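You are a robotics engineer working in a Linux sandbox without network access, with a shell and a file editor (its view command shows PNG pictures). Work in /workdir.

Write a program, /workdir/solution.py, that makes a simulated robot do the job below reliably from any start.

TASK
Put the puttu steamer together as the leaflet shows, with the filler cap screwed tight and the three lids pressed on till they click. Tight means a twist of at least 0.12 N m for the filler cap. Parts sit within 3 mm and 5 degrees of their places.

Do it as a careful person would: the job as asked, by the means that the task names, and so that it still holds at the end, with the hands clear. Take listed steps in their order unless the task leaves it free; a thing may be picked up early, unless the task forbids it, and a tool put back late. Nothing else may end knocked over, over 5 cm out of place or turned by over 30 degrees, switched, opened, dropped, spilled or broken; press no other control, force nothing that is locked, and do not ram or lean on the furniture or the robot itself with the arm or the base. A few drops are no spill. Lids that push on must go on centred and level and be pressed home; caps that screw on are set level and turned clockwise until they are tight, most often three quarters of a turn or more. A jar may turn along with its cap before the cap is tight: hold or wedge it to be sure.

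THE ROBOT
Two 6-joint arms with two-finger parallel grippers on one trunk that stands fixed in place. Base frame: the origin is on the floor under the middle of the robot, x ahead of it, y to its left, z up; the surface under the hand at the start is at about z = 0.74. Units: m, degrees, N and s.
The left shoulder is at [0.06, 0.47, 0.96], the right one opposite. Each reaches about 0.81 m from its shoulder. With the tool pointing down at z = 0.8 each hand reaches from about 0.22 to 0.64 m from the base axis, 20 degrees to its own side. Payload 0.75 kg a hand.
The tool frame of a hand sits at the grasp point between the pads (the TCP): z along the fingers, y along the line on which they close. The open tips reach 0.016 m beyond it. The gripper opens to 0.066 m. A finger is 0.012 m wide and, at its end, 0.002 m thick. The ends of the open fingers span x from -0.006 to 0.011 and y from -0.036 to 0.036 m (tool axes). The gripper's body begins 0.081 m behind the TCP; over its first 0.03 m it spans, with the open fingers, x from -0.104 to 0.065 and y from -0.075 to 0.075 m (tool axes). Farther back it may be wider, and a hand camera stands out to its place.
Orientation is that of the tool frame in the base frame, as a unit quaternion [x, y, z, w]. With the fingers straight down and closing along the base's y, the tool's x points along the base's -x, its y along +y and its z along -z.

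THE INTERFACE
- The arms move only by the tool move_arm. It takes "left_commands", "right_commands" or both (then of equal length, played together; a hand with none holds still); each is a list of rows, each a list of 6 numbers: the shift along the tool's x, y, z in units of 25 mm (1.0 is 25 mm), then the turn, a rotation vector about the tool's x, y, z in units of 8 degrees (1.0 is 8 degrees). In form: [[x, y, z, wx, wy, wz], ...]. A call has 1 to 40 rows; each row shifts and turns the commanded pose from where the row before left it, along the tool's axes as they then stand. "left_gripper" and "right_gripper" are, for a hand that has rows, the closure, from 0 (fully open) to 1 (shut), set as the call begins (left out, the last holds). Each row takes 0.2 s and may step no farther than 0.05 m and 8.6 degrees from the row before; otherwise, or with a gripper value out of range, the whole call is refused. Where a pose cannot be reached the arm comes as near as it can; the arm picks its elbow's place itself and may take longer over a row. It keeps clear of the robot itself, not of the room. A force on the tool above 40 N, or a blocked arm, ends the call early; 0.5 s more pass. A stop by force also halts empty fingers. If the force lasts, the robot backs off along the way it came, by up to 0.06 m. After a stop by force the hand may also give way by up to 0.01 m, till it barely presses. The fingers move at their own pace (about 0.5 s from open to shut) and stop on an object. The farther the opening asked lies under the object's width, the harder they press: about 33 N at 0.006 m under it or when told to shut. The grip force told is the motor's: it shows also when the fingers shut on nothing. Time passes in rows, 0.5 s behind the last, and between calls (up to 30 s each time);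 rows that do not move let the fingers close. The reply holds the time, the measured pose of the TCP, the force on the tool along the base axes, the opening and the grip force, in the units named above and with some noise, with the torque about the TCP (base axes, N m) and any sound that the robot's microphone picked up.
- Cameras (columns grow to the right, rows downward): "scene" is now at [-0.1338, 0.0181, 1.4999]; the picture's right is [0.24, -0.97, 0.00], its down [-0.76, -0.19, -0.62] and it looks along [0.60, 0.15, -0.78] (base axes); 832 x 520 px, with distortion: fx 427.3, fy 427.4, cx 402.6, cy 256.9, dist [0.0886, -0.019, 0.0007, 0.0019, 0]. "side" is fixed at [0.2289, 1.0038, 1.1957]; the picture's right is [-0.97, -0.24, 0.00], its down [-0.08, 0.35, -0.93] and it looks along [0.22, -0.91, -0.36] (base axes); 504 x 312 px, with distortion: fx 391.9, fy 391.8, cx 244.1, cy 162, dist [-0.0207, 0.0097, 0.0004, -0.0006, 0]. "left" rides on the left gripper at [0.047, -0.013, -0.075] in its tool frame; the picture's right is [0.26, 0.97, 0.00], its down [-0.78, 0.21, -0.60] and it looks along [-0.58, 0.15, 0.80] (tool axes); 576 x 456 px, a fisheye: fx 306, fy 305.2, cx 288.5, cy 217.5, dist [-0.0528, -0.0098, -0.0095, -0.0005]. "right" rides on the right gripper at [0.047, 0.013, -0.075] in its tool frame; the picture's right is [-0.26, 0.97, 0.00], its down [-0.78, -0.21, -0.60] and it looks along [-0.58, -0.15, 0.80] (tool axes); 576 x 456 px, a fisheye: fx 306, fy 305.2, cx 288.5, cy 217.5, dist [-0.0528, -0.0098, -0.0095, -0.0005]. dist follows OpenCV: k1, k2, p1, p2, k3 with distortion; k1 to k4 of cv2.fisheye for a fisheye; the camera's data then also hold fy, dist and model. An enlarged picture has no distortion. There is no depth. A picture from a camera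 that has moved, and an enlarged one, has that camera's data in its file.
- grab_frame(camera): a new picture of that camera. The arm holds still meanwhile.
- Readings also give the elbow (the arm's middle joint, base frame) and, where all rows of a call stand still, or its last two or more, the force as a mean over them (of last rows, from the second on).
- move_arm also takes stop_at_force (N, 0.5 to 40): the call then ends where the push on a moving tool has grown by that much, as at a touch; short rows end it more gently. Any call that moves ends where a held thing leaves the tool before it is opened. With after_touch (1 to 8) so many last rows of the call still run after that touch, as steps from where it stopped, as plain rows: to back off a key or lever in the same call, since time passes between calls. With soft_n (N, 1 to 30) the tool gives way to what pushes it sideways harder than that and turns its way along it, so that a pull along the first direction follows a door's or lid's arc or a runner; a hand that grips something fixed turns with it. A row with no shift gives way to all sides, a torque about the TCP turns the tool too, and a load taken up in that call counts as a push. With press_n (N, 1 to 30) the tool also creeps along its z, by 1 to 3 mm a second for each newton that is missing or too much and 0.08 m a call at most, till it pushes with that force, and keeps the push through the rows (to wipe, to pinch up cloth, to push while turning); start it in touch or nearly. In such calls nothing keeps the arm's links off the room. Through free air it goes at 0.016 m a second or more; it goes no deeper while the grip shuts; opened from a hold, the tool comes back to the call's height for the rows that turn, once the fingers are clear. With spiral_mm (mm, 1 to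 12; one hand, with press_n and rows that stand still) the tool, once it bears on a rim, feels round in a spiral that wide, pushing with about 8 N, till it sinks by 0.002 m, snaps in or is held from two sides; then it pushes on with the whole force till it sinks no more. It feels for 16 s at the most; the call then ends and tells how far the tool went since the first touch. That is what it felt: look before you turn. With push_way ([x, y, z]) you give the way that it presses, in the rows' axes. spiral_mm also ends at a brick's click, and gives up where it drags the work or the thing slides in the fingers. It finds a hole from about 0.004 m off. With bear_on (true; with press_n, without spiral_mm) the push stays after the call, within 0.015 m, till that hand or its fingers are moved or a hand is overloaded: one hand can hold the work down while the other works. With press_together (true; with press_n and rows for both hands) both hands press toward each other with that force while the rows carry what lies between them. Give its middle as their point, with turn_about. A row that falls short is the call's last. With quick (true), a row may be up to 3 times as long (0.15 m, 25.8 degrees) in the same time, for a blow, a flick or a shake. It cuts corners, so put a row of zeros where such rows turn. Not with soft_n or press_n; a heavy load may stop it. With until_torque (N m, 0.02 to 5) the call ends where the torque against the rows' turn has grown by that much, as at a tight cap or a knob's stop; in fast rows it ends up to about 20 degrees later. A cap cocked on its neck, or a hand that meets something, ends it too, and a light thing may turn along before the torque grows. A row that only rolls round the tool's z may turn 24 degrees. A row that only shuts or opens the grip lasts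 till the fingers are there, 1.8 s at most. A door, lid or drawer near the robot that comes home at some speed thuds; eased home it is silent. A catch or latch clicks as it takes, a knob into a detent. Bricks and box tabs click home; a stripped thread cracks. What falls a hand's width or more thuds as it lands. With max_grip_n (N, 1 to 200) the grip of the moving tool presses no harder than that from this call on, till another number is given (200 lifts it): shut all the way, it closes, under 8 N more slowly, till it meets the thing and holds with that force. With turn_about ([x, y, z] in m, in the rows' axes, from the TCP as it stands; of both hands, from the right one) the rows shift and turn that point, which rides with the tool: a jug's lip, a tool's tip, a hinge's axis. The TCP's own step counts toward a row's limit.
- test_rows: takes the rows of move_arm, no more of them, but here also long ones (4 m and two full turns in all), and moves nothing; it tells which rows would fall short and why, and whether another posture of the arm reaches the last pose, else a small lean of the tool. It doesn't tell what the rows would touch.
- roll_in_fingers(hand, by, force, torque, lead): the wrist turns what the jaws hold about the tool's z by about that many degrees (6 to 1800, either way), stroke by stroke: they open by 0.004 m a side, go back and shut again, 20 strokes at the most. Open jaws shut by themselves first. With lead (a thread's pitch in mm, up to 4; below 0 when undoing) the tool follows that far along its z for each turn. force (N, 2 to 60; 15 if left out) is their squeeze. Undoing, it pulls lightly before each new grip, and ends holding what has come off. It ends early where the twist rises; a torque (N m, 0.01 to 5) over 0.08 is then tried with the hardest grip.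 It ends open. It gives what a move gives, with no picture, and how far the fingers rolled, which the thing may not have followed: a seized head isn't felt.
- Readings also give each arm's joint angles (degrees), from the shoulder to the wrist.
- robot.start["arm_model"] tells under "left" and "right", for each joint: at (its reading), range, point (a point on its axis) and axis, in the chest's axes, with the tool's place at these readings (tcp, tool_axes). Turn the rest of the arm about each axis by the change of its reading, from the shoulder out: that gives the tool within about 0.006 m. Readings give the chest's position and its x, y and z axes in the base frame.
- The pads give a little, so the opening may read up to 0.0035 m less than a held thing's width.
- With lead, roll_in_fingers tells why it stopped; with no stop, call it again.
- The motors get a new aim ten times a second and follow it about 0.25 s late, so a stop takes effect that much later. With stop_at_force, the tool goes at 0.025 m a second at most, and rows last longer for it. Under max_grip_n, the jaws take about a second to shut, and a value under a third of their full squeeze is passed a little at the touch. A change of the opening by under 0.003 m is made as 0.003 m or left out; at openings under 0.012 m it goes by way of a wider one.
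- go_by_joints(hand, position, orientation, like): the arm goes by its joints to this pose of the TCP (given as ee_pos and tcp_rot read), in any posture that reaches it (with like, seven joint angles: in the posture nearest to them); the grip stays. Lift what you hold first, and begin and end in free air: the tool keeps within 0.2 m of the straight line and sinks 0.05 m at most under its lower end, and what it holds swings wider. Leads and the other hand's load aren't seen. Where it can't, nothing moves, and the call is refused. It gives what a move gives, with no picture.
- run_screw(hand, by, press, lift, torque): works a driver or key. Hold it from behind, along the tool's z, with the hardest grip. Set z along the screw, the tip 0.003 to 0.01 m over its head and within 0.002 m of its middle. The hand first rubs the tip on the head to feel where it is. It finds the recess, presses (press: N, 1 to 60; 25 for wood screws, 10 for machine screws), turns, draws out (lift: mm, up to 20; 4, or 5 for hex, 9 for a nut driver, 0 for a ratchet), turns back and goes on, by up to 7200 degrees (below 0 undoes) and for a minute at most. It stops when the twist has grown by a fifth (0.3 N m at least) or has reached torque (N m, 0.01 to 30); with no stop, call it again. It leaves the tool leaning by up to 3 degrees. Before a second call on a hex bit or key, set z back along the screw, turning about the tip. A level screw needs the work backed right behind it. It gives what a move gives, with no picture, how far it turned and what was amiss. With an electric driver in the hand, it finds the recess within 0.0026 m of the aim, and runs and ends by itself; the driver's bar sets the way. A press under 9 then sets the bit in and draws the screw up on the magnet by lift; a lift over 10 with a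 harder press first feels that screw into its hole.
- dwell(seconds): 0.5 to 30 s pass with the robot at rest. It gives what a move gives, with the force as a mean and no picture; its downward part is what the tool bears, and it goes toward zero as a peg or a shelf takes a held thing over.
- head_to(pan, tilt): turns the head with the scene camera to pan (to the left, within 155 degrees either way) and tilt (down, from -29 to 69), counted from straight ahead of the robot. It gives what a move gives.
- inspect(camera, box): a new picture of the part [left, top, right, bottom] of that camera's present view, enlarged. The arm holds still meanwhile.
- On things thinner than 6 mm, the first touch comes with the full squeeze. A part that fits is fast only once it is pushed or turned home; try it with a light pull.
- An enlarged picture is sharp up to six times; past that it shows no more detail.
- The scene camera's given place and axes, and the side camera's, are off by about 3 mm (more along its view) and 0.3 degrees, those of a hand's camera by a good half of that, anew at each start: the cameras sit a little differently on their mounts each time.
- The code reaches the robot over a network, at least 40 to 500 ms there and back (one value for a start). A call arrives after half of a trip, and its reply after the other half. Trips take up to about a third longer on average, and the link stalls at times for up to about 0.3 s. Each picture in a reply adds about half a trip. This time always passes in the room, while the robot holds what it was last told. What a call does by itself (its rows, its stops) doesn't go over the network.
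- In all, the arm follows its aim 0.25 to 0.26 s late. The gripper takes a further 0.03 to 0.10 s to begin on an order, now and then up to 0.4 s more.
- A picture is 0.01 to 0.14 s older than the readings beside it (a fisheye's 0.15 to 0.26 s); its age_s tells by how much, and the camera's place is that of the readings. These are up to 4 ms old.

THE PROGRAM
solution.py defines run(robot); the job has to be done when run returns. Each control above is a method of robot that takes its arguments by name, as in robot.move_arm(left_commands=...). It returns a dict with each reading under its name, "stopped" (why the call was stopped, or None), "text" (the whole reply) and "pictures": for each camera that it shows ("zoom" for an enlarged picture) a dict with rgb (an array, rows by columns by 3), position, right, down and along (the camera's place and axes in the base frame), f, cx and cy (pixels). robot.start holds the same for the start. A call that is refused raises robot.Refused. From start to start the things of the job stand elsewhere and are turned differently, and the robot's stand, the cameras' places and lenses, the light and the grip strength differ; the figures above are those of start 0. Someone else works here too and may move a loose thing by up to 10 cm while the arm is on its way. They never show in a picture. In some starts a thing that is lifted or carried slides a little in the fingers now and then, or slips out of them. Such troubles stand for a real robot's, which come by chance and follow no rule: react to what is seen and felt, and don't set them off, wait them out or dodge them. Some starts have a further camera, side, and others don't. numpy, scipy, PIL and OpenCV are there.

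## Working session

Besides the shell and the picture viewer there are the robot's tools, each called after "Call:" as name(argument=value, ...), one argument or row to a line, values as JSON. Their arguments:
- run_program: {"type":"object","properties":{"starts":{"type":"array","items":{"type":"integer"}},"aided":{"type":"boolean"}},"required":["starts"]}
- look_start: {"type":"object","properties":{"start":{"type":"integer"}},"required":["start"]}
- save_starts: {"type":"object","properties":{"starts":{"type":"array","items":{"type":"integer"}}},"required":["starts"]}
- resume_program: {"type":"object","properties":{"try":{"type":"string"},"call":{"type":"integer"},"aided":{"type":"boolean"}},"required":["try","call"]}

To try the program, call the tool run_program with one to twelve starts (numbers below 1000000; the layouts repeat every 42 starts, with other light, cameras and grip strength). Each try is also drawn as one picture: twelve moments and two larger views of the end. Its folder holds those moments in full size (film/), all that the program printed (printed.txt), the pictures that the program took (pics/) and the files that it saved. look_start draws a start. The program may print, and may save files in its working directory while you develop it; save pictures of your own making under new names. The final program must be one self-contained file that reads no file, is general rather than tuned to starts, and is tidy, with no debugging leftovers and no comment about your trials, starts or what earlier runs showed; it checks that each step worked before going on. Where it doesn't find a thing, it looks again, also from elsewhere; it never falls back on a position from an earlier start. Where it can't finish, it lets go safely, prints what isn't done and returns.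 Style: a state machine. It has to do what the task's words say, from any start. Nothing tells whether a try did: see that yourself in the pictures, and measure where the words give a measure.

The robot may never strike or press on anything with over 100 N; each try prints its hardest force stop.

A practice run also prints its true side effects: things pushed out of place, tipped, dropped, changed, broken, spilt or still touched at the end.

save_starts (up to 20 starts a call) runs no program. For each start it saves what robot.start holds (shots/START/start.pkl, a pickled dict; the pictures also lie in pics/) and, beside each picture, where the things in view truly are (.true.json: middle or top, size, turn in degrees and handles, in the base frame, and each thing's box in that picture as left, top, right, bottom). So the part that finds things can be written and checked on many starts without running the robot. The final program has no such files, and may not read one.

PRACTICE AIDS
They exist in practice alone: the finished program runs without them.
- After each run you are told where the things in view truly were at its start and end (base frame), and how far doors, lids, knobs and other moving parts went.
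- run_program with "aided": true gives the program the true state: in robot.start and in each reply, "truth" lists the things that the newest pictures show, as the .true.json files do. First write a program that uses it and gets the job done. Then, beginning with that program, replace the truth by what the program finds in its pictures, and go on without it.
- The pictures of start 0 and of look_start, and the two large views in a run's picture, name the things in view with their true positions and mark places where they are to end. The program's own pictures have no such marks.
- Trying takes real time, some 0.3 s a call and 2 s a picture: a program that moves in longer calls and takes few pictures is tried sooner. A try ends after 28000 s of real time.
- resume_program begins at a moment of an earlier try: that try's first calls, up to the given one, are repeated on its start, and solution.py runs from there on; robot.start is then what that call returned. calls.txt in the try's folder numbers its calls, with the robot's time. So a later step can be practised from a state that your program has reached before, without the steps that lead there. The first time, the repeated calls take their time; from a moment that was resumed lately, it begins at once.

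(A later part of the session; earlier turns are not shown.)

```bash
cd /workdir; cat src/70_job.py
```

```text
# ---------------------------------------------------------------- the job

LEAFLET = [("plate", 0), ("cap", 0)] + [(kind, n) for kind in ("ring", "tube", "sleeve", "sieve", "lid") for n in range(3)]

# Where each kind sits: on what, how high on it, how high above that it first meets something, from how high above
# it the hand may let it slide the rest of the way, and how closely it has to be aimed (mm).
SEATS = {
    "plate": ("pot", 78, 7, 0, 1.1),
    "cap": ("plate", 36.5, 8, 0, 0.7),
    "ring": ("plate", 10, 20.4, 21, 1.5),
    "tube": ("plate", 17, 13.4, 0, 1.5),
    "sleeve": ("tube", 45, 105, 66, 1.5),
    "sieve": ("tube", 13.4, 136.6, 45, 1.0),
    "lid": ("tube", 143, 7, 0, 1.2),
}
SNUG = spread((0.8, 0.8, 1.5), (1.2, 1.2, 3))
PLAY = {"plate": spread(1.5, (1.2, 1.2, 3)), "ring": spread(1.0, 2.0), "sieve": spread(1.3, 1.2)}  # of a part on its seat
FASTENED = "cap", "lid"
EASY_REACH = 0.565  # from the shoulder to the pot, for the cap to be turned with the fingers straight down
TIGHT = 0.22  # N m as read: 0.12, the wrist's friction and a margin
PATIENCE = 9  # troubles with one step


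def tool_pose(arm, way, reach, height, lean=0.0, roll=0.0):
    """A tool pose by direction, distance from the shoulder, height, lean and roll, as for the left arm (degrees)."""
    way, lean, roll = np.radians([way * arm.side, lean, roll * arm.side])
    return pose(np.r_[arm.shoulder[:2], height] + reach * heading(way), spin(2, way) @ spin(1, np.pi - lean) @ spin(2, roll))


def sits(part, seat):
    return norm(part.pos - seat_pose(seat)[:3, 3]) < 0.003 and angle_between(part.axis, seat.holder.axis) < 4


class Job:
    """A state machine: each state does one thing, checks it and returns the next state."""

    def __init__(self, robot):
        self.robot, self.scene = robot, Scene(robot)
        self.planner = Planner(self.scene)
        self.fitted, self.troubles, self.searches = {}, Counter(), Counter()
        self.arm = self.step = self.part = self.seat = self.way = self.planned_hold = None
        self.board_area = self.nozzles = None
        self.strokes, self.resists, self.looks = 0, False, 0

    def run(self, state=None):
        state = state or self.survey
        while state:
            note("state", self, state)
            try:
                state = state()
            except (Trouble, self.robot.Refused) as trouble:
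                print(f"{state.__name__}: {trouble}")
                note("TROUBLE", trouble)
                self.troubles[self.step] += 1
                self.planner.failed += [self.way.q[-1]] if self.way else []
                state = getattr(trouble, "remedy", None) or self.recover
                if self.giving_up:
                    state = self.recover if self.troubles[self.step] <= PATIENCE + 3 else None
        print("Not done: " + ", ".join(f"{kind} {n + 1}" for kind, n in self.todo) if self.todo else "The steamer is put together.")

    @property
    def giving_up(self):
        return self.troubles[self.step] > PATIENCE

    @property
    def todo(self):
        return [step for step in LEAFLET if step not in self.fitted]

    # -- moves

    def fly(self, arm, goal):
        if not (arm.sure and arm.load):
            arm.take_over()
        way, room = self.planner.route(arm, goal)
        arm.parked = False
        if not arm.load:
            return arm.follow(way, 0.28, room=room)
        for leg in way:
            arm.follow([leg], 0.18, room=room)
            self.mind_load()

    def park(self, *arms):
        for arm in arms:
            if not arm.parked:
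                self.fly(arm, arm.solve(tool_pose(arm, 25, 0.27, 1.07, 0, 60)))
                arm.parked = True

    def travel(self, arm, goal):
        """Move an arm through free air, with the other one put aside."""
        self.park(*(other for other in self.scene.arms if other is not arm))
        self.fly(arm, goal)

    def rise(self, height, speed=0.07):
        """Go straight up; where the arm is too short for that, back along the fingers or less far."""
        arm, back = self.arm, -self.arm.T[:3, 2]
        for share, way in itertools.product((1, 0.6, 0.3), (UP, 0.6 * (UP + back), back)):
            legs = arm.legs(shifted(arm.T, share * height * way))
            if legs:
                return arm.follow(legs, speed)

    def lower_to(self, height, speed):
        """Lower the held part along the axis of its seat; tells by how much it fell short."""
        self.arm.go_straight([self.tool_over_seat(height)], speed, free=False)
        note("lower", height / MM, self.offset / MM, self.arm.force)
        return self.offset[2] - height

    def clear_view(self):
        """Open the fingers wide, out of the camera's way."""
        self.arm.set_opening(OPEN)
        self.arm.pause(2)
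        self.looks = 0

    def close_on(self, tool):
        """Shut the fingers on the part with the tool at that pose."""
        arm, part, grip = self.arm, self.part, GRIPS[self.part.kind]
        arm.settle(np.zeros(3), tool[:3, 3], *{"ring": (0.0022, 0.0008), "cap": (0.0011, 0.003), "lid": (0.0012, 0.003)}.get(part.kind, (0.0016, 0.005)))
        arm.shut(grip.force)
        note("grasp", part.kind, arm.gap, twist_between(tool, arm.T))
        if not self.gripping():
            raise Trouble(f"the fingers closed to {arm.gap / MM:.0f} mm on the {part.kind}")
        T = presented(part)[0]
        astray = apply(inverse(arm.T) @ T, grip.height * MM * UP)[1] - hold_for(part.kind, 0)[1, 3]
        part.put(arm, shifted(T, -astray * arm.T[:3, 1]), 0)
        part.put(arm, part.T, self.slippage(1.5))
        arm.load = part

    def mind_load(self):
        """Notice if the part has gone, or if the fingers have slid from the plate's neck to its thread."""
        arm, part = self.arm, self.part
        if not self.gripping():
            raise Trouble(f"the {part.kind} has left the fingers")
        if part.kind == "plate" and arm.gap < 0.0135 and bare(self.hold) < 28:
            part.put(arm, shifted(part.T, (bare(self.hold) - 38) * MM * part.axis), self.slippage(3))
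            raise Trouble("the plate has slid down in the fingers")

    def let_go(self, T):
        """Open the fingers; the part then lies at about T."""
        arm, part, holder = self.arm, self.part, self.seat.holder
        if part.kind in FASTENED:
            arm.relax()
        arm.open_to(parted(part.kind))
        arm.load = None
        part.put(holder, T, PLAY.get(part.kind, SNUG) if self.mounting else STANDING)
        self.jostle()

    def jostle(self):
        """What bears the part may have been pushed a little."""
        for bearer in self.seat.holder.stack if self.mounting else ():
            bearer.loosen(spread((0.7, 0.7, 0.05), (0.1, 0.1, 0.7)))

    # -- measures

    @property
    def mounting(self):
        return self.seat.holder is not self.scene.board

    @property
    def hold(self):
        return inverse(self.arm.T) @ self.part.T

    @property
    def offset(self):
        return apply(inverse(seat_pose(self.seat)), self.part.pos)

    @property
    def seated(self):
        """The part's pose if it sits in its place."""
        target = seat_pose(self.seat)
        return pose(target[:3, 3], swing(self.part.axis, target[:3, 2]) @ self.part.T[:3, :3])

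    @property
    def threaded(self):
        """Whether the part is the cap and has come down on its thread, so that it must not be lifted."""
        return self.part.kind == "cap" and self.mounting and norm(self.offset[:2]) < 0.01 and self.offset[2] < 0.0068

    def slippage(self, size):
        """How unsure the held part's place is if it has slid and turned between the pads by about that many mm and degrees."""
        pads = inverse(self.hold) @ pose(UP * GRIPS[self.part.kind].pad * MM)
        lever = carried(np.kron(np.eye(2), pads[:3, :3]), -pads[:3, 3])
        return lever @ spread(size * np.array([1, 0.4, 1]), size * np.array([0.6, 1, 0.6])) @ lever.T

    def gripping(self):
        width = GRIPS[self.part.kind].width
        least = 9 if self.part.kind == "plate" else max(width - 5, 0.4 * width)
        return least < self.arm.gap / MM < width + 2.5

    def clicked(self):
        return self.part.kind == "lid" and self.mounting and ("snap" in self.arm.heard or "click" in self.arm.heard)

    def look(self, **options):
        return self.scene.look([self.part] + [self.seat.holder] * self.mounting, self.arm, **options)

    def tool_over_seat(self, height):
        """The tool's pose with the held part that high above its seat."""
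        return shifted(seat_pose(self.seat) @ pose(rot=spin(2, self.way.yaw)), height * UP) @ inverse(self.hold)

    def hook_poses(self):
        tools = self.planner.hooking(self.arm, self.part, self.hold, self.seat, self.tool_over_seat(self.seat.stroke), 0)[1]
        if tools is None:
            raise Trouble(f"no room to hook the {self.part.kind} on")
        return tools

    def caught_poses(self):
        """How the part may lie if it was caught on its way down to the seat."""
        seat, kind = seat_pose(self.seat), self.part.kind
        flat = [shifted(seat, height * UP) for height in np.arange(0.006, self.seat.stroke + 0.003, 0.005)]
        if kind == "ring":
            return flat + [seat @ pose((RADIUS[kind] * np.sin(tilt) * UP - 9 * tilt ** 2 * high) * MM, turn(tilt * np.cross(high, UP)))
                           for tilt in np.radians([21, 13, 26]) for high in heading(np.radians(np.arange(0, 360, 20)))]
        return flat

    def slid_poses(self):
        """How the held part may lie if it has turned between the pads or sunk."""
        pads = self.arm.T @ pose(UP * GRIPS[self.part.kind].pad * MM)
        return [shifted(pads @ pose(rot=spin(1, np.radians(turned))) @ inverse(pads) @ self.part.T, -sunk * MM * UP)
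                for sunk in (0, 7, 14) for turned in (0, 7, -7, 14, -14, 22, -22, 31, -31)][1:]

    def seat_for(self, kind, n):
        holder, height, *lengths = SEATS[kind]
        holder = self.scene.all("pot")[0] if holder == "pot" else self.fitted[holder, n * (holder == "tube")]
        offset, yaws = height * UP, ANY_YAW
        inward = inverse(holder.T)[:3] @ np.r_[self.scene.left.shoulder, 1]
        if kind == "plate":
            yaws = np.arctan2(inward[1], inward[0]) + np.radians(np.add.outer([0, 120, 240], [-8, 0, 8]).ravel())
        elif kind in ("ring", "tube"):
            self.nozzles = self.nozzles or sorted(NOZZLES, key=lambda nozzle: nozzle @ inward)
            offset = offset + self.nozzles[n]
        return Seat(holder, offset, *np.multiply(lengths, MM), yaws)

    def pot_too_far(self):
        return norm((self.scene.all("pot")[0].pos - self.scene.left.shoulder)[:2]) - EASY_REACH

    # -- states

    def survey(self):
        """Put the arms aside, find the parts, and learn from them where the hands truly are."""
        scene = self.scene
        self.park(*scene.arms)
        scene.aim_head()
        scene.find(scene.tiles())
        if not scene.all("pot"):
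            raise Trouble("the pot is not to be seen")
        for arm, way in ((scene.right, -42), (scene.left, -25)):
            for turned, reach, height, lean, roll in ((0, 0.42, 1.02, 0, 0), (-12, 0.52, 1.0, 28, 150), (8, 0.4, 0.98, 0, 80)):
                self.travel(arm, arm.solve(tool_pose(arm, way + turned, reach, height, lean, roll)))
                scene.look([], arm)
        standing = np.array([part.pos[:2] for part in scene.parts if abs(part.pos[2] - scene.board.pos[2]) < 0.003])
        self.board_area = cv2.convexHull(standing.astype(np.float32))
        return self.search if scene.missing else self.choose

    def review(self):
        """Put the arms aside and take stock."""
        self.park(*self.scene.arms)
        self.scene.review()
        return self.search if self.scene.missing and self.searches[self.step] < 3 and not self.giving_up else self.resume

    def search(self):
        """Look for the missing parts with the hands' cameras, first around where one was last seen."""
        scene = self.scene
        self.searches[self.step] += 1
        targets = [np.array([x, y, scene.board.pos[2]]) for x, y in
                   itertools.product(*(np.linspace(low + 0.09, high - 0.09, int((high - low) / 0.16)) for low, high in WORK_AREA))]
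        for target in sorted(targets, key=lambda target: norm(target - scene.last_seen)):
            for arm in sorted(scene.arms, key=lambda arm: norm(target - arm.shoulder)):
                postures = scene.missing and not arm.load and self.planner.viewpoints(arm, target, (0.2, 0.29))
                if postures:
                    arm.set_opening(OPEN)
                    self.travel(arm, min(postures, key=lambda q: abs(q[5] - arm.q[5])))
                    scene.search_from(arm, target)
                    break
        return self.resume

    def resume(self):
        """Go on from where things are now."""
        self.fitted = {step: part for step, part in self.fitted.items() if part in self.scene.parts and part.stack[1:]}
        if not (self.arm and self.arm.load):
            unchecked = self.part in self.scene.parts and self.part not in self.fitted.values() and self.part.kind not in FASTENED
            return self.check if unchecked and self.mounting and self.part.parent is self.seat.holder else self.choose
        return self.carry if self.todo[0] == self.step and self.seat.holder in self.scene.parts else self.set_down

    def choose(self):
        """Take up the leaflet's next step: pick a part for it, and have it handed on if it is out of reach."""
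        scene = self.scene
        if self.giving_up or not self.todo:
            return self.finish
        if self.board_area is None:
            return self.survey
        if scene.doubted:
            return self.review
        kind, n = self.step = self.todo[0]
        if not scene.all("pot"):
            raise Trouble("the pot is not to be seen")
        seat = self.seat_for(kind, n)
        loose = sorted((part for part in scene.all(kind) if part not in self.fitted.values()),
                       key=lambda part: norm(part.pos - scene.left.shoulder))
        loose = [part for part in loose if part.parent is not scene.board] or loose
        if not loose:
            raise Trouble(f"no {kind} is to be seen")
        if kind not in FASTENED and sits(loose[0], seat):
            self.fitted[self.step] = loose[0]
            return self.choose
        plans = []
        for part in loose:
            plan = self.planner.transfer(scene.left, part, seat)
            if plan:
                plans.append((plan[0], scene.left, part, seat, plan[1]))
                if plan[1].cost < 1:
                    break
        if min([plan[4].cost for plan in plans], default=np.inf) > 2.5:
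            for part in loose:
                relay = self.relay(scene.right, part, seat) or not plans and self.relay(scene.left, part, seat)
                if relay:
                    plans.append(relay)
< truncated lines 314-401 >
...OVER + caught * max(self.seat.stroke - self.offset[2] - 0.012, 0), 0.05)
        self.mind_load()
        return self.carry

    def carry(self):
        arm = self.arm
        ways = self.planner.ways_to_seat(arm, self.part, self.hold, self.seat)
        if not ways:
            raise Trouble(f"no way to seat the {self.part.kind}", self.set_down)
        self.planned_hold = self.hold
        roll = -2.4 if self.part.kind == "cap" else arm.q[5]
        self.way = min(ways, key=lambda way: way.cost + ((way.q[0, 5] - roll) / 2) ** 2)
        note("way", self.way.cost, np.degrees(self.way.q[0]), self.way.short)
        self.travel(arm, self.way.q[-1])
        return self.align

    def align(self):
        """See how the part lies in the hand and against its seat, and bring it just over that."""
        arm, part, seat = self.arm, self.part, self.seat
        part.loosen(self.slippage(1.5))
        hooked = self.mounting and part.kind in HOOKS
        for _ in range(1 + (seat.within < 0.8 * MM)):
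            self.mind_load()
            if not self.look() and not self.look(else_at=self.slid_poses()):
                self.scene.doubted |= set(getattr(seat.holder, "stack", ()))
                raise Trouble(f"the {part.kind} is not seen in the hand over its place")
            note("seen", self.offset / MM, angle_between(part.axis, UP), twist_between(self.planned_hold, self.hold) * np.repeat([1000, 57.3], 3))
            if norm(apply(self.hold, SKIN[part.kind]) - apply(self.planned_hold, SKIN[part.kind])).max() > 0.012 \
                    or norm(self.offset[:2]) > 0.025:
                return self.carry
            if hooked and bare(self.hold) < 1.8 and self.troubles[self.step] < PATIENCE - 1:
                raise Trouble(f"the {part.kind} lies too deep in the fingers", self.set_down)
            poised = self.hook_poses()[0] if hooked else \
                arm.tool(arm.solve(self.tool_over_seat(seat.stroke)) - np.eye(6)[1] * 0.005 / self.reach)
            if norm(poised[:3, 3] - arm.pos) > 0.003:
                arm.go_straight([poised], 0.03)
            part.loosen(self.slippage(0.3))
        foot = self.hold[:3, 3]
        arm.settle(foot, apply(poised, foot), seat.within, 3.3 * seat.within)
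        return self.hook if hooked else self.enter if self.mounting else self.lower

    def hook(self):
        arm, part = self.arm, self.part
        for tool in self.hook_poses()[1:]:
            arm.go_straight([tool], 0.02, free=False)
            note("hook", self.offset / MM - self.seat.stroke / MM * UP, twist_between(tool, arm.T) * np.repeat([1000, 57.3], 3), arm.force)
        self.jostle()
        if part.kind == "ring":  # the finger inside it can't pass the nozzle, so it is let go just below the top
            for beyond in (0.0007, 0.0015, 0.0025):
                short = self.offset[2] - self.seat.stroke + min(bare(self.hold) - 0.1, 3.7) * MM
                if short > 0:
                    arm.dip((short + beyond) / self.reach)
                    note("dip", self.offset / MM - self.seat.stroke / MM * UP, arm.force)
            return self.release
        if self.offset[2] > self.seat.stroke - 0.002:
            raise Trouble(f"the {part.kind} doesn't go on")
        return self.press if part.kind == "lid" else self.lower

    @property
    def reach(self):
        return norm((self.part.pos - self.arm.shoulder)[:2])

    def enter(self):
        """Let the part down past the first rim that it has to clear."""
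        arm, part, seat = self.arm, self.part, self.seat
        for depth in (self.offset[2] - seat.stroke + 0.005, 0.003):
            if self.offset[2] > seat.stroke - 0.0022:
                arm.dip(depth / self.reach)
                note("enter", seat.stroke / MM, self.offset / MM, arm.force)
        self.jostle()
        if part.kind == "cap":
            return self.start_thread
        if self.offset[2] > seat.stroke - 0.002:
            sight = part.pos - self.scene.head.pos  # it stands on the rim, which tells its place along the head's line of sight
            part.put(arm, shifted(part.T, sight / sight[2] * np.clip(seat.stroke - self.offset[2], -0.005, 0)), part.slack)
            raise Trouble(f"the {part.kind} doesn't go in")
        return self.lower

    def lower(self):
        end = self.way.short or (0.0015 if self.part.kind == "ring" else -0.002)
        for length in (0.02, 0.04):
            if self.offset[2] > end + length + 0.012 and self.lower_to(self.offset[2] - length, 0.035) > 0.008:
                raise Trouble(f"the {self.part.kind} sticks")
        if self.lower_to(end, 0.03) > 0.008:
            raise Trouble(f"the {self.part.kind} doesn't go down")
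        return self.draw_near if self.part.kind == "plate" and self.mounting and self.pot_too_far() > 0.006 else self.release

    def draw_near(self):
        """Pull the pot closer, by the plate that now sits in it."""
        arm, pot, far = self.arm, self.seat.holder, self.pot_too_far()
        others = [part for part in self.scene.parts if part not in (pot, self.part)]
        ways = spin(2, np.radians([0, 15, -15, 30, -30, 45, -45])) @ unit((arm.shoulder - pot.pos) * (1, 1, 0))
        ways *= max(min(far, 0.04), far - 0.012)
        room = np.minimum(self.planner.distance(pot.skin + ways[:, None], others), 0.012)
        before = self.part.pos
        arm.go_straight([shifted(self.tool_over_seat(-0.002), ways[room.argmax()])], 0.02, free=False)
        pot.put(pot.parent, shifted(pot.T, (self.part.pos - before) * (1, 1, 0)), STANDING)
        return self.release

    def start_thread(self):
        """Give the cap a first small turn and see that it has come down on the thread."""
        arm = self.arm
        self.strokes, self.resists, upright = 0, False, angle_between(arm.T[:3, 2], -UP) < 4
        arm.send([arm.pressing(arm.q, 3)] * 3)
        if upright and self.offset[2] > 0.006:
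            arm.roll_to(min(np.degrees(arm.aim[5]) + 60, 165), 10)
        if self.offset[2] > 0.006:
            arm.pause(2)
            self.part.loosen(spread(1, 1))
            if not (self.look() and self.threaded):
                raise Trouble("the cap doesn't take the thread")
        return self.screw if upright else self.regrip

    def screw(self):
        """Turn the cap as far as the wrist goes, or till it resists."""
        arm = self.arm
        self.strokes += 1
        if self.strokes > 9:
            raise Trouble("the cap doesn't get tight")
        arm.send([arm.pressing(arm.q, 3)] * 3)
        self.resists = self.resists or bool(arm.roll_to(140, 10, until_torque=0.08)["stopped"]) or arm.torque[2] > 0.12
        note("stroke", self.resists, np.degrees(arm.q[5]), self.offset / MM, arm.torque, arm.force)
        if not self.gripping():
            raise Trouble("the cap has left the fingers")
        return self.tighten if self.resists else self.regrip

    def tighten(self):
        """Bear down on the cap, which keeps the plate from turning along, and twist it till it is tight."""
        arm, plate, felt = self.arm, self.seat.holder, [0.0]
        arm.send([arm.aim + arm.pressing(arm.q, 19) - arm.pressing(arm.q, 3)] * 4)
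        plate.loosen(spread((1, 1, 0), (0, 0, 6)))
        plate.parent.loosen(spread((2, 2, 0), 0))
        while np.degrees(arm.aim[5]) < 168 and len(felt) <= 14:
            arm.roll_to(np.degrees(arm.aim[5]) + 4, 4)
            felt.append(arm.torque[2])
            note("tighten", np.degrees(arm.q[5]), self.offset / MM, arm.torque, arm.force)
            if np.mean(sorted(felt)[-2:]) > TIGHT:
                return self.fastened
        self.resists = len(felt) <= 14 or np.mean(felt) > 0.1
        return self.regrip

    def regrip(self):
        """Let go of the cap, turn the wrist back and take it again."""
        arm, part, target = self.arm, self.part, seat_pose(self.seat)
        self.let_go(shifted(target, UP * np.clip(self.offset[2], 0, 0.005)))

        def upright(roll):
            return np.r_[arm.solve(pose(part.pos, target[:3, :3]) @ inverse(hold_for("cap", 0)))[:5], roll]

        if angle_between(arm.T[:3, 2], -UP) > 4:
            arm.go_straight([arm.tool(upright(arm.q[5]))], 0.05)
        arm.roll_to(-165, 22)
        arm.pause(1)
        if not self.look(head=False):
            self.scene.doubted.add(part)
            raise Trouble("the cap is not seen on the neck")
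        note("regrip", self.offset / MM)
        goal = upright(arm.q[5])
        arm.follow([goal[None]], 0.02)
        self.close_on(arm.tool(goal))
        return self.screw

    def press(self):
        """Push the lid straight down, harder and harder, till it clicks."""
        arm = self.arm
        for force in (6, 12, 17, 21, 25, 29, 33):
            arm.send([arm.pressing(arm.solve(self.tool_over_seat(self.offset[2])), force)] * 4)
            note("press", force, self.offset / MM, arm.force, arm.heard)
            if self.clicked():
                return self.fastened
        raise Trouble("the lid doesn't click")

    def fastened(self):
        """The part was felt tight or heard to click, so it is not to be taken again."""
        self.fitted[self.step] = self.part
        return self.release

    def release(self):
        back, held = self.seat.stroke + 0.6 * HOVER - self.offset[2], self.arm.T
        self.let_go(self.seated)
        if self.part.kind == "ring" and self.mounting:  # the inner finger must not drag it up again
            self.arm.go_straight([shifted(held, 0.005 * (UP - held[:3, 1]))], 0.03, free=False)
        self.rise(max(back, hover(self.arm.T, self.part.top)))
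        if not self.mounting:
            return self.choose
        self.clear_view()
        return self.check

    def check(self):
        """See that the part sits in its place."""
        part, seat = self.part, self.seat
        part.put(seat.holder, self.seated, part.slack)
        self.looks += 1
        if not self.look(least=0.55 if part.kind == "sieve" else 0.72, else_at=self.caught_poses()):
            part.put(seat.holder, self.seated, part.slack)
            if self.looks < 3:
                return self.look_again
            self.scene.doubted.add(part)
            raise Trouble(f"the {part.kind} is not seen in its place")
        tilt = angle_between(part.axis, seat.holder.axis)
        note("CHECK", part.kind, self.offset / MM, tilt)
        if sits(part, seat):
            if part.kind not in FASTENED:
                self.fitted[self.step] = part
            return self.choose
        if part.kind != "ring" and self.looks < 2:
            return self.look_again
        wedged = part.kind == "ring" and norm(self.offset[:2]) < 0.004 and tilt < 19 + 4 * (self.troubles[self.step] % 2)
        raise Trouble(f"the {part.kind} doesn't sit in its place", self.tamp if wedged else self.choose)

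    def look_again(self):
        """Bring the hand's camera over the seat from another side."""
        arm = self.arm
        postures = self.planner.viewpoints(arm, seat_pose(self.seat)[:3, 3] + self.seat.stroke * UP, (0.08, 0.12, 0.18))
        if postures:
            self.travel(arm, max(postures, key=lambda q: abs(wrapped(q[5] - arm.q[5]))))
        return self.check

    def tamp(self):
        """Free a ring that hangs askew on its nozzle: with the fingers shut, wipe its high side down and outward."""
        arm, part, target = self.scene.left, self.part, seat_pose(self.seat)
        self.arm, high = arm, unit(-part.axis * (1, 1, 0))
        edge = (part.at(HEIGHT["ring"]) + RADIUS["ring"] * MM * swing(UP, part.axis) @ high - target[:3, 3]) @ high
        start = max(edge + (-0.0004 if self.troubles[self.step] % 2 else 0.0006), 0.0233)
        path = target[:3, 3] + np.array([(start, 0.016), (start, 0.006), (0.0262, -0.003), (0.0262, -0.007)]) @ (high, UP) + self.seat.stroke * UP
        over = pose(path[0], np.column_stack([np.cross(high, UP), high, UP]))

        def check(q):
            wide = self.planner.clearance(arm, q, 0, met=part.stack + self.scene.all("cap"))[0].min()
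            return (crowding(wide) + abs(q[0, 5] - arm.q[5]) / 2 if wide > 0.003 else np.inf), 0.0

        for lean in (0, 15, -15, 30, -30):
            ways = self.planner.ways(arm, over, pose(FINGERTIPS, spin(1, np.radians(lean) - np.pi)), np.array([0, np.pi]), np.array([-0.023, 0, 0.025]), check)
            if ways:
                break
        else:
            raise Trouble("no way to push the ring down")
        arm.set_opening(0)
        self.travel(arm, ways[0].q[-1])
        self.look(head=False)
        tools = shifted(arm.tool(ways[0].q[1]), path - path[0] + seat_pose(self.seat)[:3, 3] - target[:3, 3])
        arm.go_straight([tools[0]], 0.03)
        arm.settle(FINGERTIPS, apply(tools[0], FINGERTIPS), 0.001, 0.005)
        arm.go_straight(tools[1:], 0.02, free=False)
        note("tamp", start / MM, twist_between(tools[-1], arm.T)[:3] / MM, arm.force)
        part.put(self.seat.holder, seat_pose(self.seat), part.slack)
        self.jostle()
        arm.go_straight([shifted(arm.T, 0.004 * high + 0.01 * UP), shifted(arm.T, 0.004 * high + 0.045 * UP)], 0.05)
        self.clear_view()
        return self.check

    def recover(self):
        """After any trouble: back off, and go on with what is still in the hand or else take stock."""
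        arm, part = self.arm, self.part
        if arm and arm.load:
            arm.pause(3)
            near = norm(self.offset[:2]) < 0.02
            if self.clicked():
                return self.fastened
            if near and self.mounting and not self.gripping():  # it may have dropped into its place
                return self.release
            if self.gripping() and self.threaded:
                return self.release if self.giving_up else self.regrip
            if self.gripping():
                self.rise(max(0.01, near * (self.seat.stroke + 0.6 * HOVER - self.offset[2])))
                if self.giving_up or self.troubles[self.step] % 3 == 0:
                    return self.set_down
                return self.review if self.scene.doubted else self.carry
            self.scene.lose(part)
            arm.load = None
        if arm and not arm.parked:
            arm.open_to(GRIPS[part.kind].opening * MM)
            self.rise(0.055)
        return self.review

    def set_down(self):
        """Stand the held part on the board, to take it afresh."""
        for spot in self.free_spots(self.arm, self.part):
            if self.planner.ways_to_seat(self.arm, self.part, self.hold, spot):
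                self.seat = spot
                return self.carry
        raise Trouble(f"no place to stand the {self.part.kind}")

    def finish(self):
        """Take the hands away and see that everything still is in its place."""
        self.park(*self.scene.arms)
        if not self.todo and not self.scene.look([self.fitted["tube", n] for n in range(3)]):
            raise Trouble("the steamer doesn't look right", self.review)


def run(robot):
    Job(robot).run()
```

```bash
cd /workdir; sed -n 310,405p src/70_job.py
```

```text
            for part in loose:
                relay = self.relay(scene.right, part, seat) or not plans and self.relay(scene.left, part, seat)
                if relay:
                    plans.append(relay)
                    break
        if not plans:
            self.part, self.seat = loose[0], seat
            if kind == "ring" and self.part.parent is seat.holder:
                return self.tamp
            raise Trouble(f"no way to bring a {kind} to its place", self.make_room)
        note("plans", [(round(float(p[0]), 1), p[1].name, p[2].pos, round(angle_between(p[4].hold[:3, 2], -UP))) for p in plans])
        _, self.arm, self.part, self.seat, self.way = min(plans, key=lambda plan: plan[0])
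        return self.approach

    def free_spots(self, arm, part, shunned=None):
        """Free places on the board for an arm to stand a part, those first where the left arm can take it well."""
        scene = self.scene
        grid = np.array([(x, y, scene.board.pos[2]) for x, y in itertools.product(*(np.arange(*ends, 0.015) for ends in WORK_AREA))
                         if cv2.pointPolygonTest(self.board_area, (x, y), True) > 0.012])
        others = [other for other in scene.parts if other is not part]
        room = np.min([norm((grid - other.pos)[:, :2]) - RADIUS[other.kind] * MM for other in others], 0) - RADIUS[part.kind] * MM
        shade = np.max([other.skin[:, 2].max() - grid[:, 2] - norm((grid - other.pos)[:, :2]) for other in others], 0)
        costs = np.maximum(norm(grid - scene.left.shoulder) - 0.56, 0) + np.maximum(norm(grid - arm.shoulder) - 0.6, 0) \
            + 2 * np.maximum(0.05 - room, 0) + np.maximum(shade, 0) + np.where(room > 0.012, 0, np.inf)
        if shunned:
            costs += 3 * np.maximum(0.14 - norm(grid - shunned.pos), 0)
        places = []
        for k in np.argsort(costs):
            if len(places) < 10 and np.isfinite(costs[k]) and all(norm(grid[k] - other) > 0.025 for other in places):
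                places.append(grid[k])
        return [Seat(scene.board, apply(inverse(scene.board.T), place) / MM, 0.003, 0, 0.005, ANY_YAW) for place in places]

    def relay(self, arm, part, seat):
        """A plan for an arm to stand a part where the left arm can take it well."""
        planner, left, was, best = self.planner, self.scene.left, part.local, None
        if norm((part.pos - arm.shoulder)[:2]) > norm((part.pos - left.shoulder)[:2]) + 0.06:
            return None
        for tried, spot in enumerate(self.free_spots(arm, part)):
            if best and tried >= 3:
                break
            first = planner.transfer(arm, part, spot)
            part.local = pose(spot.offset * MM)
            second = first and planner.transfer(left, part, seat)
            part.local = was
            if second and (not best or second[0] + 0.3 * first[0] + 2 < best[0]):
                best = second[0] + 0.3 * first[0] + 2, arm, part, spot, first[1]
        return best

    def make_room(self):
        """Stand the loose part that most hems in the wanted one somewhere else."""
        scene, wanted = self.scene, self.part
        loose = [part for part in scene.parts if part.parent is scene.board and part.kind != "pot" and part is not wanted]

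        def out_of_reach(*without):
            parts, scene.parts = scene.parts, [part for part in scene.parts if part not in without]
            ways = any(self.planner.ways_to_take(arm, wanted, hold) for arm in scene.arms for hold in holds_for(wanted))
            scene.parts = parts
            return not ways

        if out_of_reach(*loose):
            return self.review
        for part in sorted(sorted(loose, key=lambda part: norm(part.pos - wanted.pos) - part.extent)[:4], key=out_of_reach):
            for arm in sorted(scene.arms, key=lambda arm: norm(part.pos - arm.shoulder)):
                for spot in self.free_spots(arm, part, wanted):
                    plan = self.planner.transfer(arm, part, spot)
                    if plan:
                        self.arm, self.part, self.seat, self.way = arm, part, spot, plan[1]
                        return self.approach
        return self.review

    def approach(self):
        """Bring the open hand over the part and see exactly where that is."""
        arm, part = self.arm, self.part
        arm.set_opening(GRIPS[part.kind].opening * MM)
        self.travel(arm, self.way.q[-1])
        part.loosen(spread((1, 1, 0.1), 0.05))
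        if not self.scene.look([part], arm, head=False):
            self.scene.doubted.add(part)
            raise Trouble(f"the {part.kind} is not where it was")
        if self.scene.doubted and self.troubles[self.step] < 2:
            raise Trouble("something has been moved")
        return self.regrip if self.threaded else self.grasp

    def grasp(self):
        arm, part = self.arm, self.part
        tool = presented(part)[0] @ pose(rot=spin(2, self.way.yaw)) @ inverse(self.way.hold)
        arm.go_straight([shifted(tool, (hover(tool, part.top) - 0.012) * UP), shifted(tool, 0.0005 * UP)], 0.045)
        if norm(arm.pos - tool[:3, 3]) > 0.009:
            raise Trouble(f"the fingers don't get round the {part.kind}")
        caught = part.parent is self.seat.holder and self.mounting
        self.close_on(tool)
        self.rise(HOVER + caught * max(self.seat.stroke - self.offset[2] - 0.012, 0), 0.05)
        self.mind_load()
        return self.carry

    def carry(self):
```

```bash
cd /workdir; grep -n -E "ring|TROUBLE" runs/036_start105/log.txt | cut -c1-220 | head -120
```

```text
6:  14   11.9 confirm ring [382.07 199.34 755.66] 0.99/100
7:  14   11.9 confirm ring [406.28 427.97 755.39] 0.99/99
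8:  14   11.9 confirm ring [385.57 293.74 755.9 ] 0.99/99
85:  73  132.0 look True 0 0.90/384 cap 0.96/78 u 5.9 low:ring 0.00/26
149: 136  268.1 state release [('ring', 0)] left cpu 26 wall 601
151: 140  274.1 state check [('ring', 0)] left cpu 26 wall 610
156: 142  274.1 state choose [('ring', 0)] left cpu 27 wall 615
158: 142  274.1 state approach [('ring', 0)] left cpu 28 wall 616
160: 145  281.9 look True 0 0.76/282 ring 0.96/145 u 3.9 low:sieve 0.58/78
161: 145  281.9 state grasp [('ring', 0)] left cpu 29 wall 629
163: 147  287.0 grasp ring 0.0 [ 0.51 -0.63  1.77  0.05 -0.08 -0.06]
164: 147  287.0 TROUBLE the fingers closed to 0 mm on the ring
165: 147  287.0 state recover [('ring', 0)] left cpu 29 wall 635
167: 149  290.9 state review [('ring', 0)] left cpu 29 wall 639
170: 159  294.9 look False 0 0.78/702 ring 0.22/206 u 2.0 low:ring 0.22/206
171: 159  294.9 look True 1 0.98/702 ring 0.99/206 u 2.5 low:
172: 159  294.9 state resume [('ring', 0)] left cpu 31 wall 665
173: 159  294.9 state choose [('ring', 0)] left cpu 31 wall 665
175: 159  294.9 state approach [('ring', 0)] left cpu 31 wall 665
177: 162  304.8 look True 0 0.95/396 ring 0.95/148 u 2.5 low:
178: 162  304.8 state grasp [('ring', 0)] left cpu 32 wall 675
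183: 167  316.5 grasp ring 0.0 [ 0.27 -0.02  1.31 -0.39  0.12 -0.09]
184: 167  316.5 TROUBLE the fingers closed to 0 mm on the ring
185: 167  316.5 state recover [('ring', 0)] left cpu 32 wall 689
187: 169  320.5 state review [('ring', 0)] left cpu 32 wall 694
190: 178  324.6 state resume [('ring', 0)] left cpu 33 wall 712
191: 178  324.6 state choose [('ring', 0)] left cpu 33 wall 712
193: 178  324.6 state approach [('ring', 0)] left cpu 34 wall 713
195: 181  333.5 look True 0 0.98/278 ring 0.97/150 u 2.8 low:
196: 181  333.5 state grasp [('ring', 0)] left cpu 34 wall 721
198: 183  338.5 grasp ring 0.0 [ 1.34 -0.36  1.88 -0.16 -0.04 -0.05]
199: 183  338.5 TROUBLE the fingers closed to 0 mm on the ring
200: 183  338.5 state recover [('ring', 0)] left cpu 34 wall 725
202: 185  342.4 state review [('ring', 0)] left cpu 34 wall 730
205: 195  346.4 look False 0 0.79/734 ring 0.21/204 u 1.0 low:ring 0.21/204
206: 195  346.4 look True 1 0.99/733 ring 0.99/203 u 1.7 low:
207: 195  346.4 state resume [('ring', 0)] left cpu 36 wall 751
208: 195  346.4 state choose [('ring', 0)] left cpu 36 wall 751
210: 195  346.4 state approach [('ring', 0)] left cpu 36 wall 751
212: 198  355.9 look True 0 0.96/390 ring 0.90/151 u 1.5 low:
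213: 198  355.9 state grasp [('ring', 0)] left cpu 37 wall 759
215: 200  360.9 grasp ring 0.0043 [ 0.81  0.07  0.52  0.12 -0.09 -0.09]
217: 201  363.4 state carry [('ring', 0)] left cpu 37 wall 768
221: 203  370.7 state align [('ring', 0)] left cpu 37 wall 781
222: 205  370.7 look True 0 0.90/687 ring 0.89/146 plate 0.93/151 | 0.92/853 ring 0.55/12 plate 0.91/622 u 4.7 low:
223: 205  370.7 look True 1 0.90/688 ring 0.90/146 plate 0.94/150 | 0.92/853 ring 0.57/12 plate 0.91/622 u 4.4 low:
224: 205  370.7 look True 3 0.89/690 ring 0.90/147 plate 0.94/151 | 0.92/854 ring 0.88/12 plate 0.91/622 u 4.3 low:
227: 206  377.2 state hook [('ring', 0)] left cpu 40 wall 797
234: 209  385.1 state release [('ring', 0)] left cpu 40 wall 813
237: 213  392.2 state check [('ring', 0)] left cpu 40 wall 821
239: 215  392.2 pose ring 0.9306 256
240: 215  392.2 look True 0 0.92/1287 ring 0.94/140 plate 0.94/543 | 0.91/1001 ring 0.91/117 plate 0.91/644 u 1.4 low:
241: 215  392.2 CHECK ring [-0.04 -0.51 -0.78] 0.2925
242: 215  392.2 state choose [('ring', 1)] left cpu 41 wall 826
244: 215  392.2 state approach [('ring', 1)] left cpu 42 wall 827
246: 218  400.7 look True 0 0.70/250 ring 0.83/150 u 2.8 low:ring 0.43/84
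247: 218  400.7 look True 1 0.72/251 ring 0.88/150 u 1.4 low:ring 0.39/84
248: 218  400.7 state grasp [('ring', 1)] left cpu 43 wall 837
250: 220  405.8 grasp ring 0.0 [ 0.65  0.09  1.46  0.13 -0.22  0.15]
251: 220  405.8 TROUBLE the fingers closed to 0 mm on the ring
252: 220  405.8 state recover [('ring', 1)] left cpu 43 wall 842
254: 222  409.8 state review [('ring', 1)] left cpu 43 wall 848
257: 231  414.1 state resume [('ring', 1)] left cpu 45 wall 866
258: 231  414.1 state choose [('ring', 1)] left cpu 45 wall 866
260: 231  414.1 state approach [('ring', 1)] left cpu 46 wall 867
262: 234  423.5 look True 0 0.91/215 ring 0.90/146 u 1.2 low:
263: 234  423.5 state grasp [('ring', 1)] left cpu 46 wall 875
265: 236  428.5 grasp ring 0.0 [ 1.64 -0.84  1.36 -0.21 -0.35  0.17]
266: 236  428.5 TROUBLE the fingers closed to 0 mm on the ring
267: 236  428.5 state recover [('ring', 1)] left cpu 46 wall 881
269: 238  432.5 state review [('ring', 1)] left cpu 46 wall 886
272: 247  437.2 state resume [('ring', 1)] left cpu 47 wall 906
273: 247  437.2 state choose [('ring', 1)] left cpu 47 wall 906
275: 247  437.2 state approach [('ring', 1)] left cpu 48 wall 907
277: 250  446.4 look True 0 0.89/270 ring 0.81/151 u 2.9 low:
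278: 250  446.4 state grasp [('ring', 1)] left cpu 49 wall 915
280: 252  451.4 grasp ring 0.0 [ 0.58 -0.58  1.55 -0.13  0.22  0.06]
281: 252  451.4 TROUBLE the fingers closed to 0 mm on the ring
282: 252  451.4 state recover [('ring', 1)] left cpu 49 wall 921
284: 254  455.3 state review [('ring', 1)] left cpu 49 wall 926
287: 263  459.7 state resume [('ring', 1)] left cpu 50 wall 944
288: 263  459.7 state choose [('ring', 1)] left cpu 50 wall 944
290: 263  459.7 state approach [('ring', 1)] left cpu 51 wall 945
292: 266  468.8 look True 0 0.88/535 ring 0.95/186 u 2.7 low:
293: 266  468.8 state grasp [('ring', 1)] left cpu 51 wall 952
295: 268  474.0 grasp ring 0.004 [ 0.21 -0.33  0.83  0.09 -0.06  0.07]
297: 269  476.6 state carry [('ring', 1)] left cpu 51 wall 962
301: 271  484.2 state align [('ring', 1)] left cpu 52 wall 977
302: 273  484.2 look True 0 0.90/1126 ring 0.91/171 plate 0.92/371 | 0.93/1132 ring 0.94/213 plate 0.92/609 u 4.6 low:
306: 275  490.7 state hook [('ring', 1)] left cpu 53 wall 994
313: 278  498.6 state release [('ring', 1)] left cpu 53 wall 1014
316: 282  505.7 state check [('ring', 1)] left cpu 53 wall 1026
318: 284  505.7 pose ring 0.9154 324
319: 284  505.7 look True 0 0.93/1493 ring 0.89/153 plate 0.95/429 | 0.92/980 ring 0.93/171 plate 0.91/531 u 1.3 low:
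320: 284  505.7 CHECK ring [ 0.68  0.24 -0.57] 0.4262
321: 284  505.7 state choose [('ring', 2)] left cpu 55 wall 1031
323: 284  505.7 state approach [('ring', 2)] left cpu 56 wall 1032
325: 287  514.5 look True 0 0.91/226 ring 0.90/170 u 2.1 low:
326: 287  514.5 state grasp [('ring', 2)] left cpu 56 wall 1042
329: 290  521.2 grasp ring 0.0 [ 0.34  0.67  0.72  0.27 -0.07  0.38]
330: 290  521.2 TROUBLE the fingers closed to 0 mm on the ring
331: 290  521.2 state recover [('ring', 2)] left cpu 56 wall 1048
333: 292  525.4 state review [('ring', 2)] left cpu 56 wall 1053
336: 301  530.0 state resume [('ring', 2)] left cpu 58 wall 1073
337: 301  530.0 state choose [('ring', 2)] left cpu 58 wall 1073
339: 301  530.0 state approach [('ring', 2)] left cpu 59 wall 1074
341: 304  539.7 look True 0 0.96/364 ring 0.96/151 u 4.1 low:
342: 304  539.7 state grasp [('ring', 2)] left cpu 59 wall 1083
348: 309  550.0 TROUBLE the left arm was stopped: stopped in row 2 (left hand): the held thing left the tool; the commanded pose is now the measured one
349: 309  550.0 state recover [('ring', 2)] left cpu 59 wall 1097
351: 311  554.0 state review [('ring', 2)] left cpu 59 wall 1101
354: 321  558.8 look False 0 0.67/562 ring 0.13/222 u 1.1 low:ring 0.13/222
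355: 321  558.8 look True 1 0.98/564 ring 0.99/224 u 2.0 low:
356: 321  558.8 state resume [('ring', 2)] left cpu 61 wall 1128
357: 321  558.8 state choose [('ring', 2)] left cpu 61 wall 1128
359: 321  558.8 state approach [('ring', 2)] left cpu 62 wall 1129
361: 324  569.5 look True 0 0.93/263 ring 0.96/166 u 1.7 low:
362: 324  569.5 state grasp [('ring', 2)] left cpu 63 wall 1137
365: 327  576.2 grasp ring 0.0 [-0.33  1.04  1.49 -0.04 -0.05  0.13]
366: 327  576.2 TROUBLE the fingers closed to 0 mm on the ring
```

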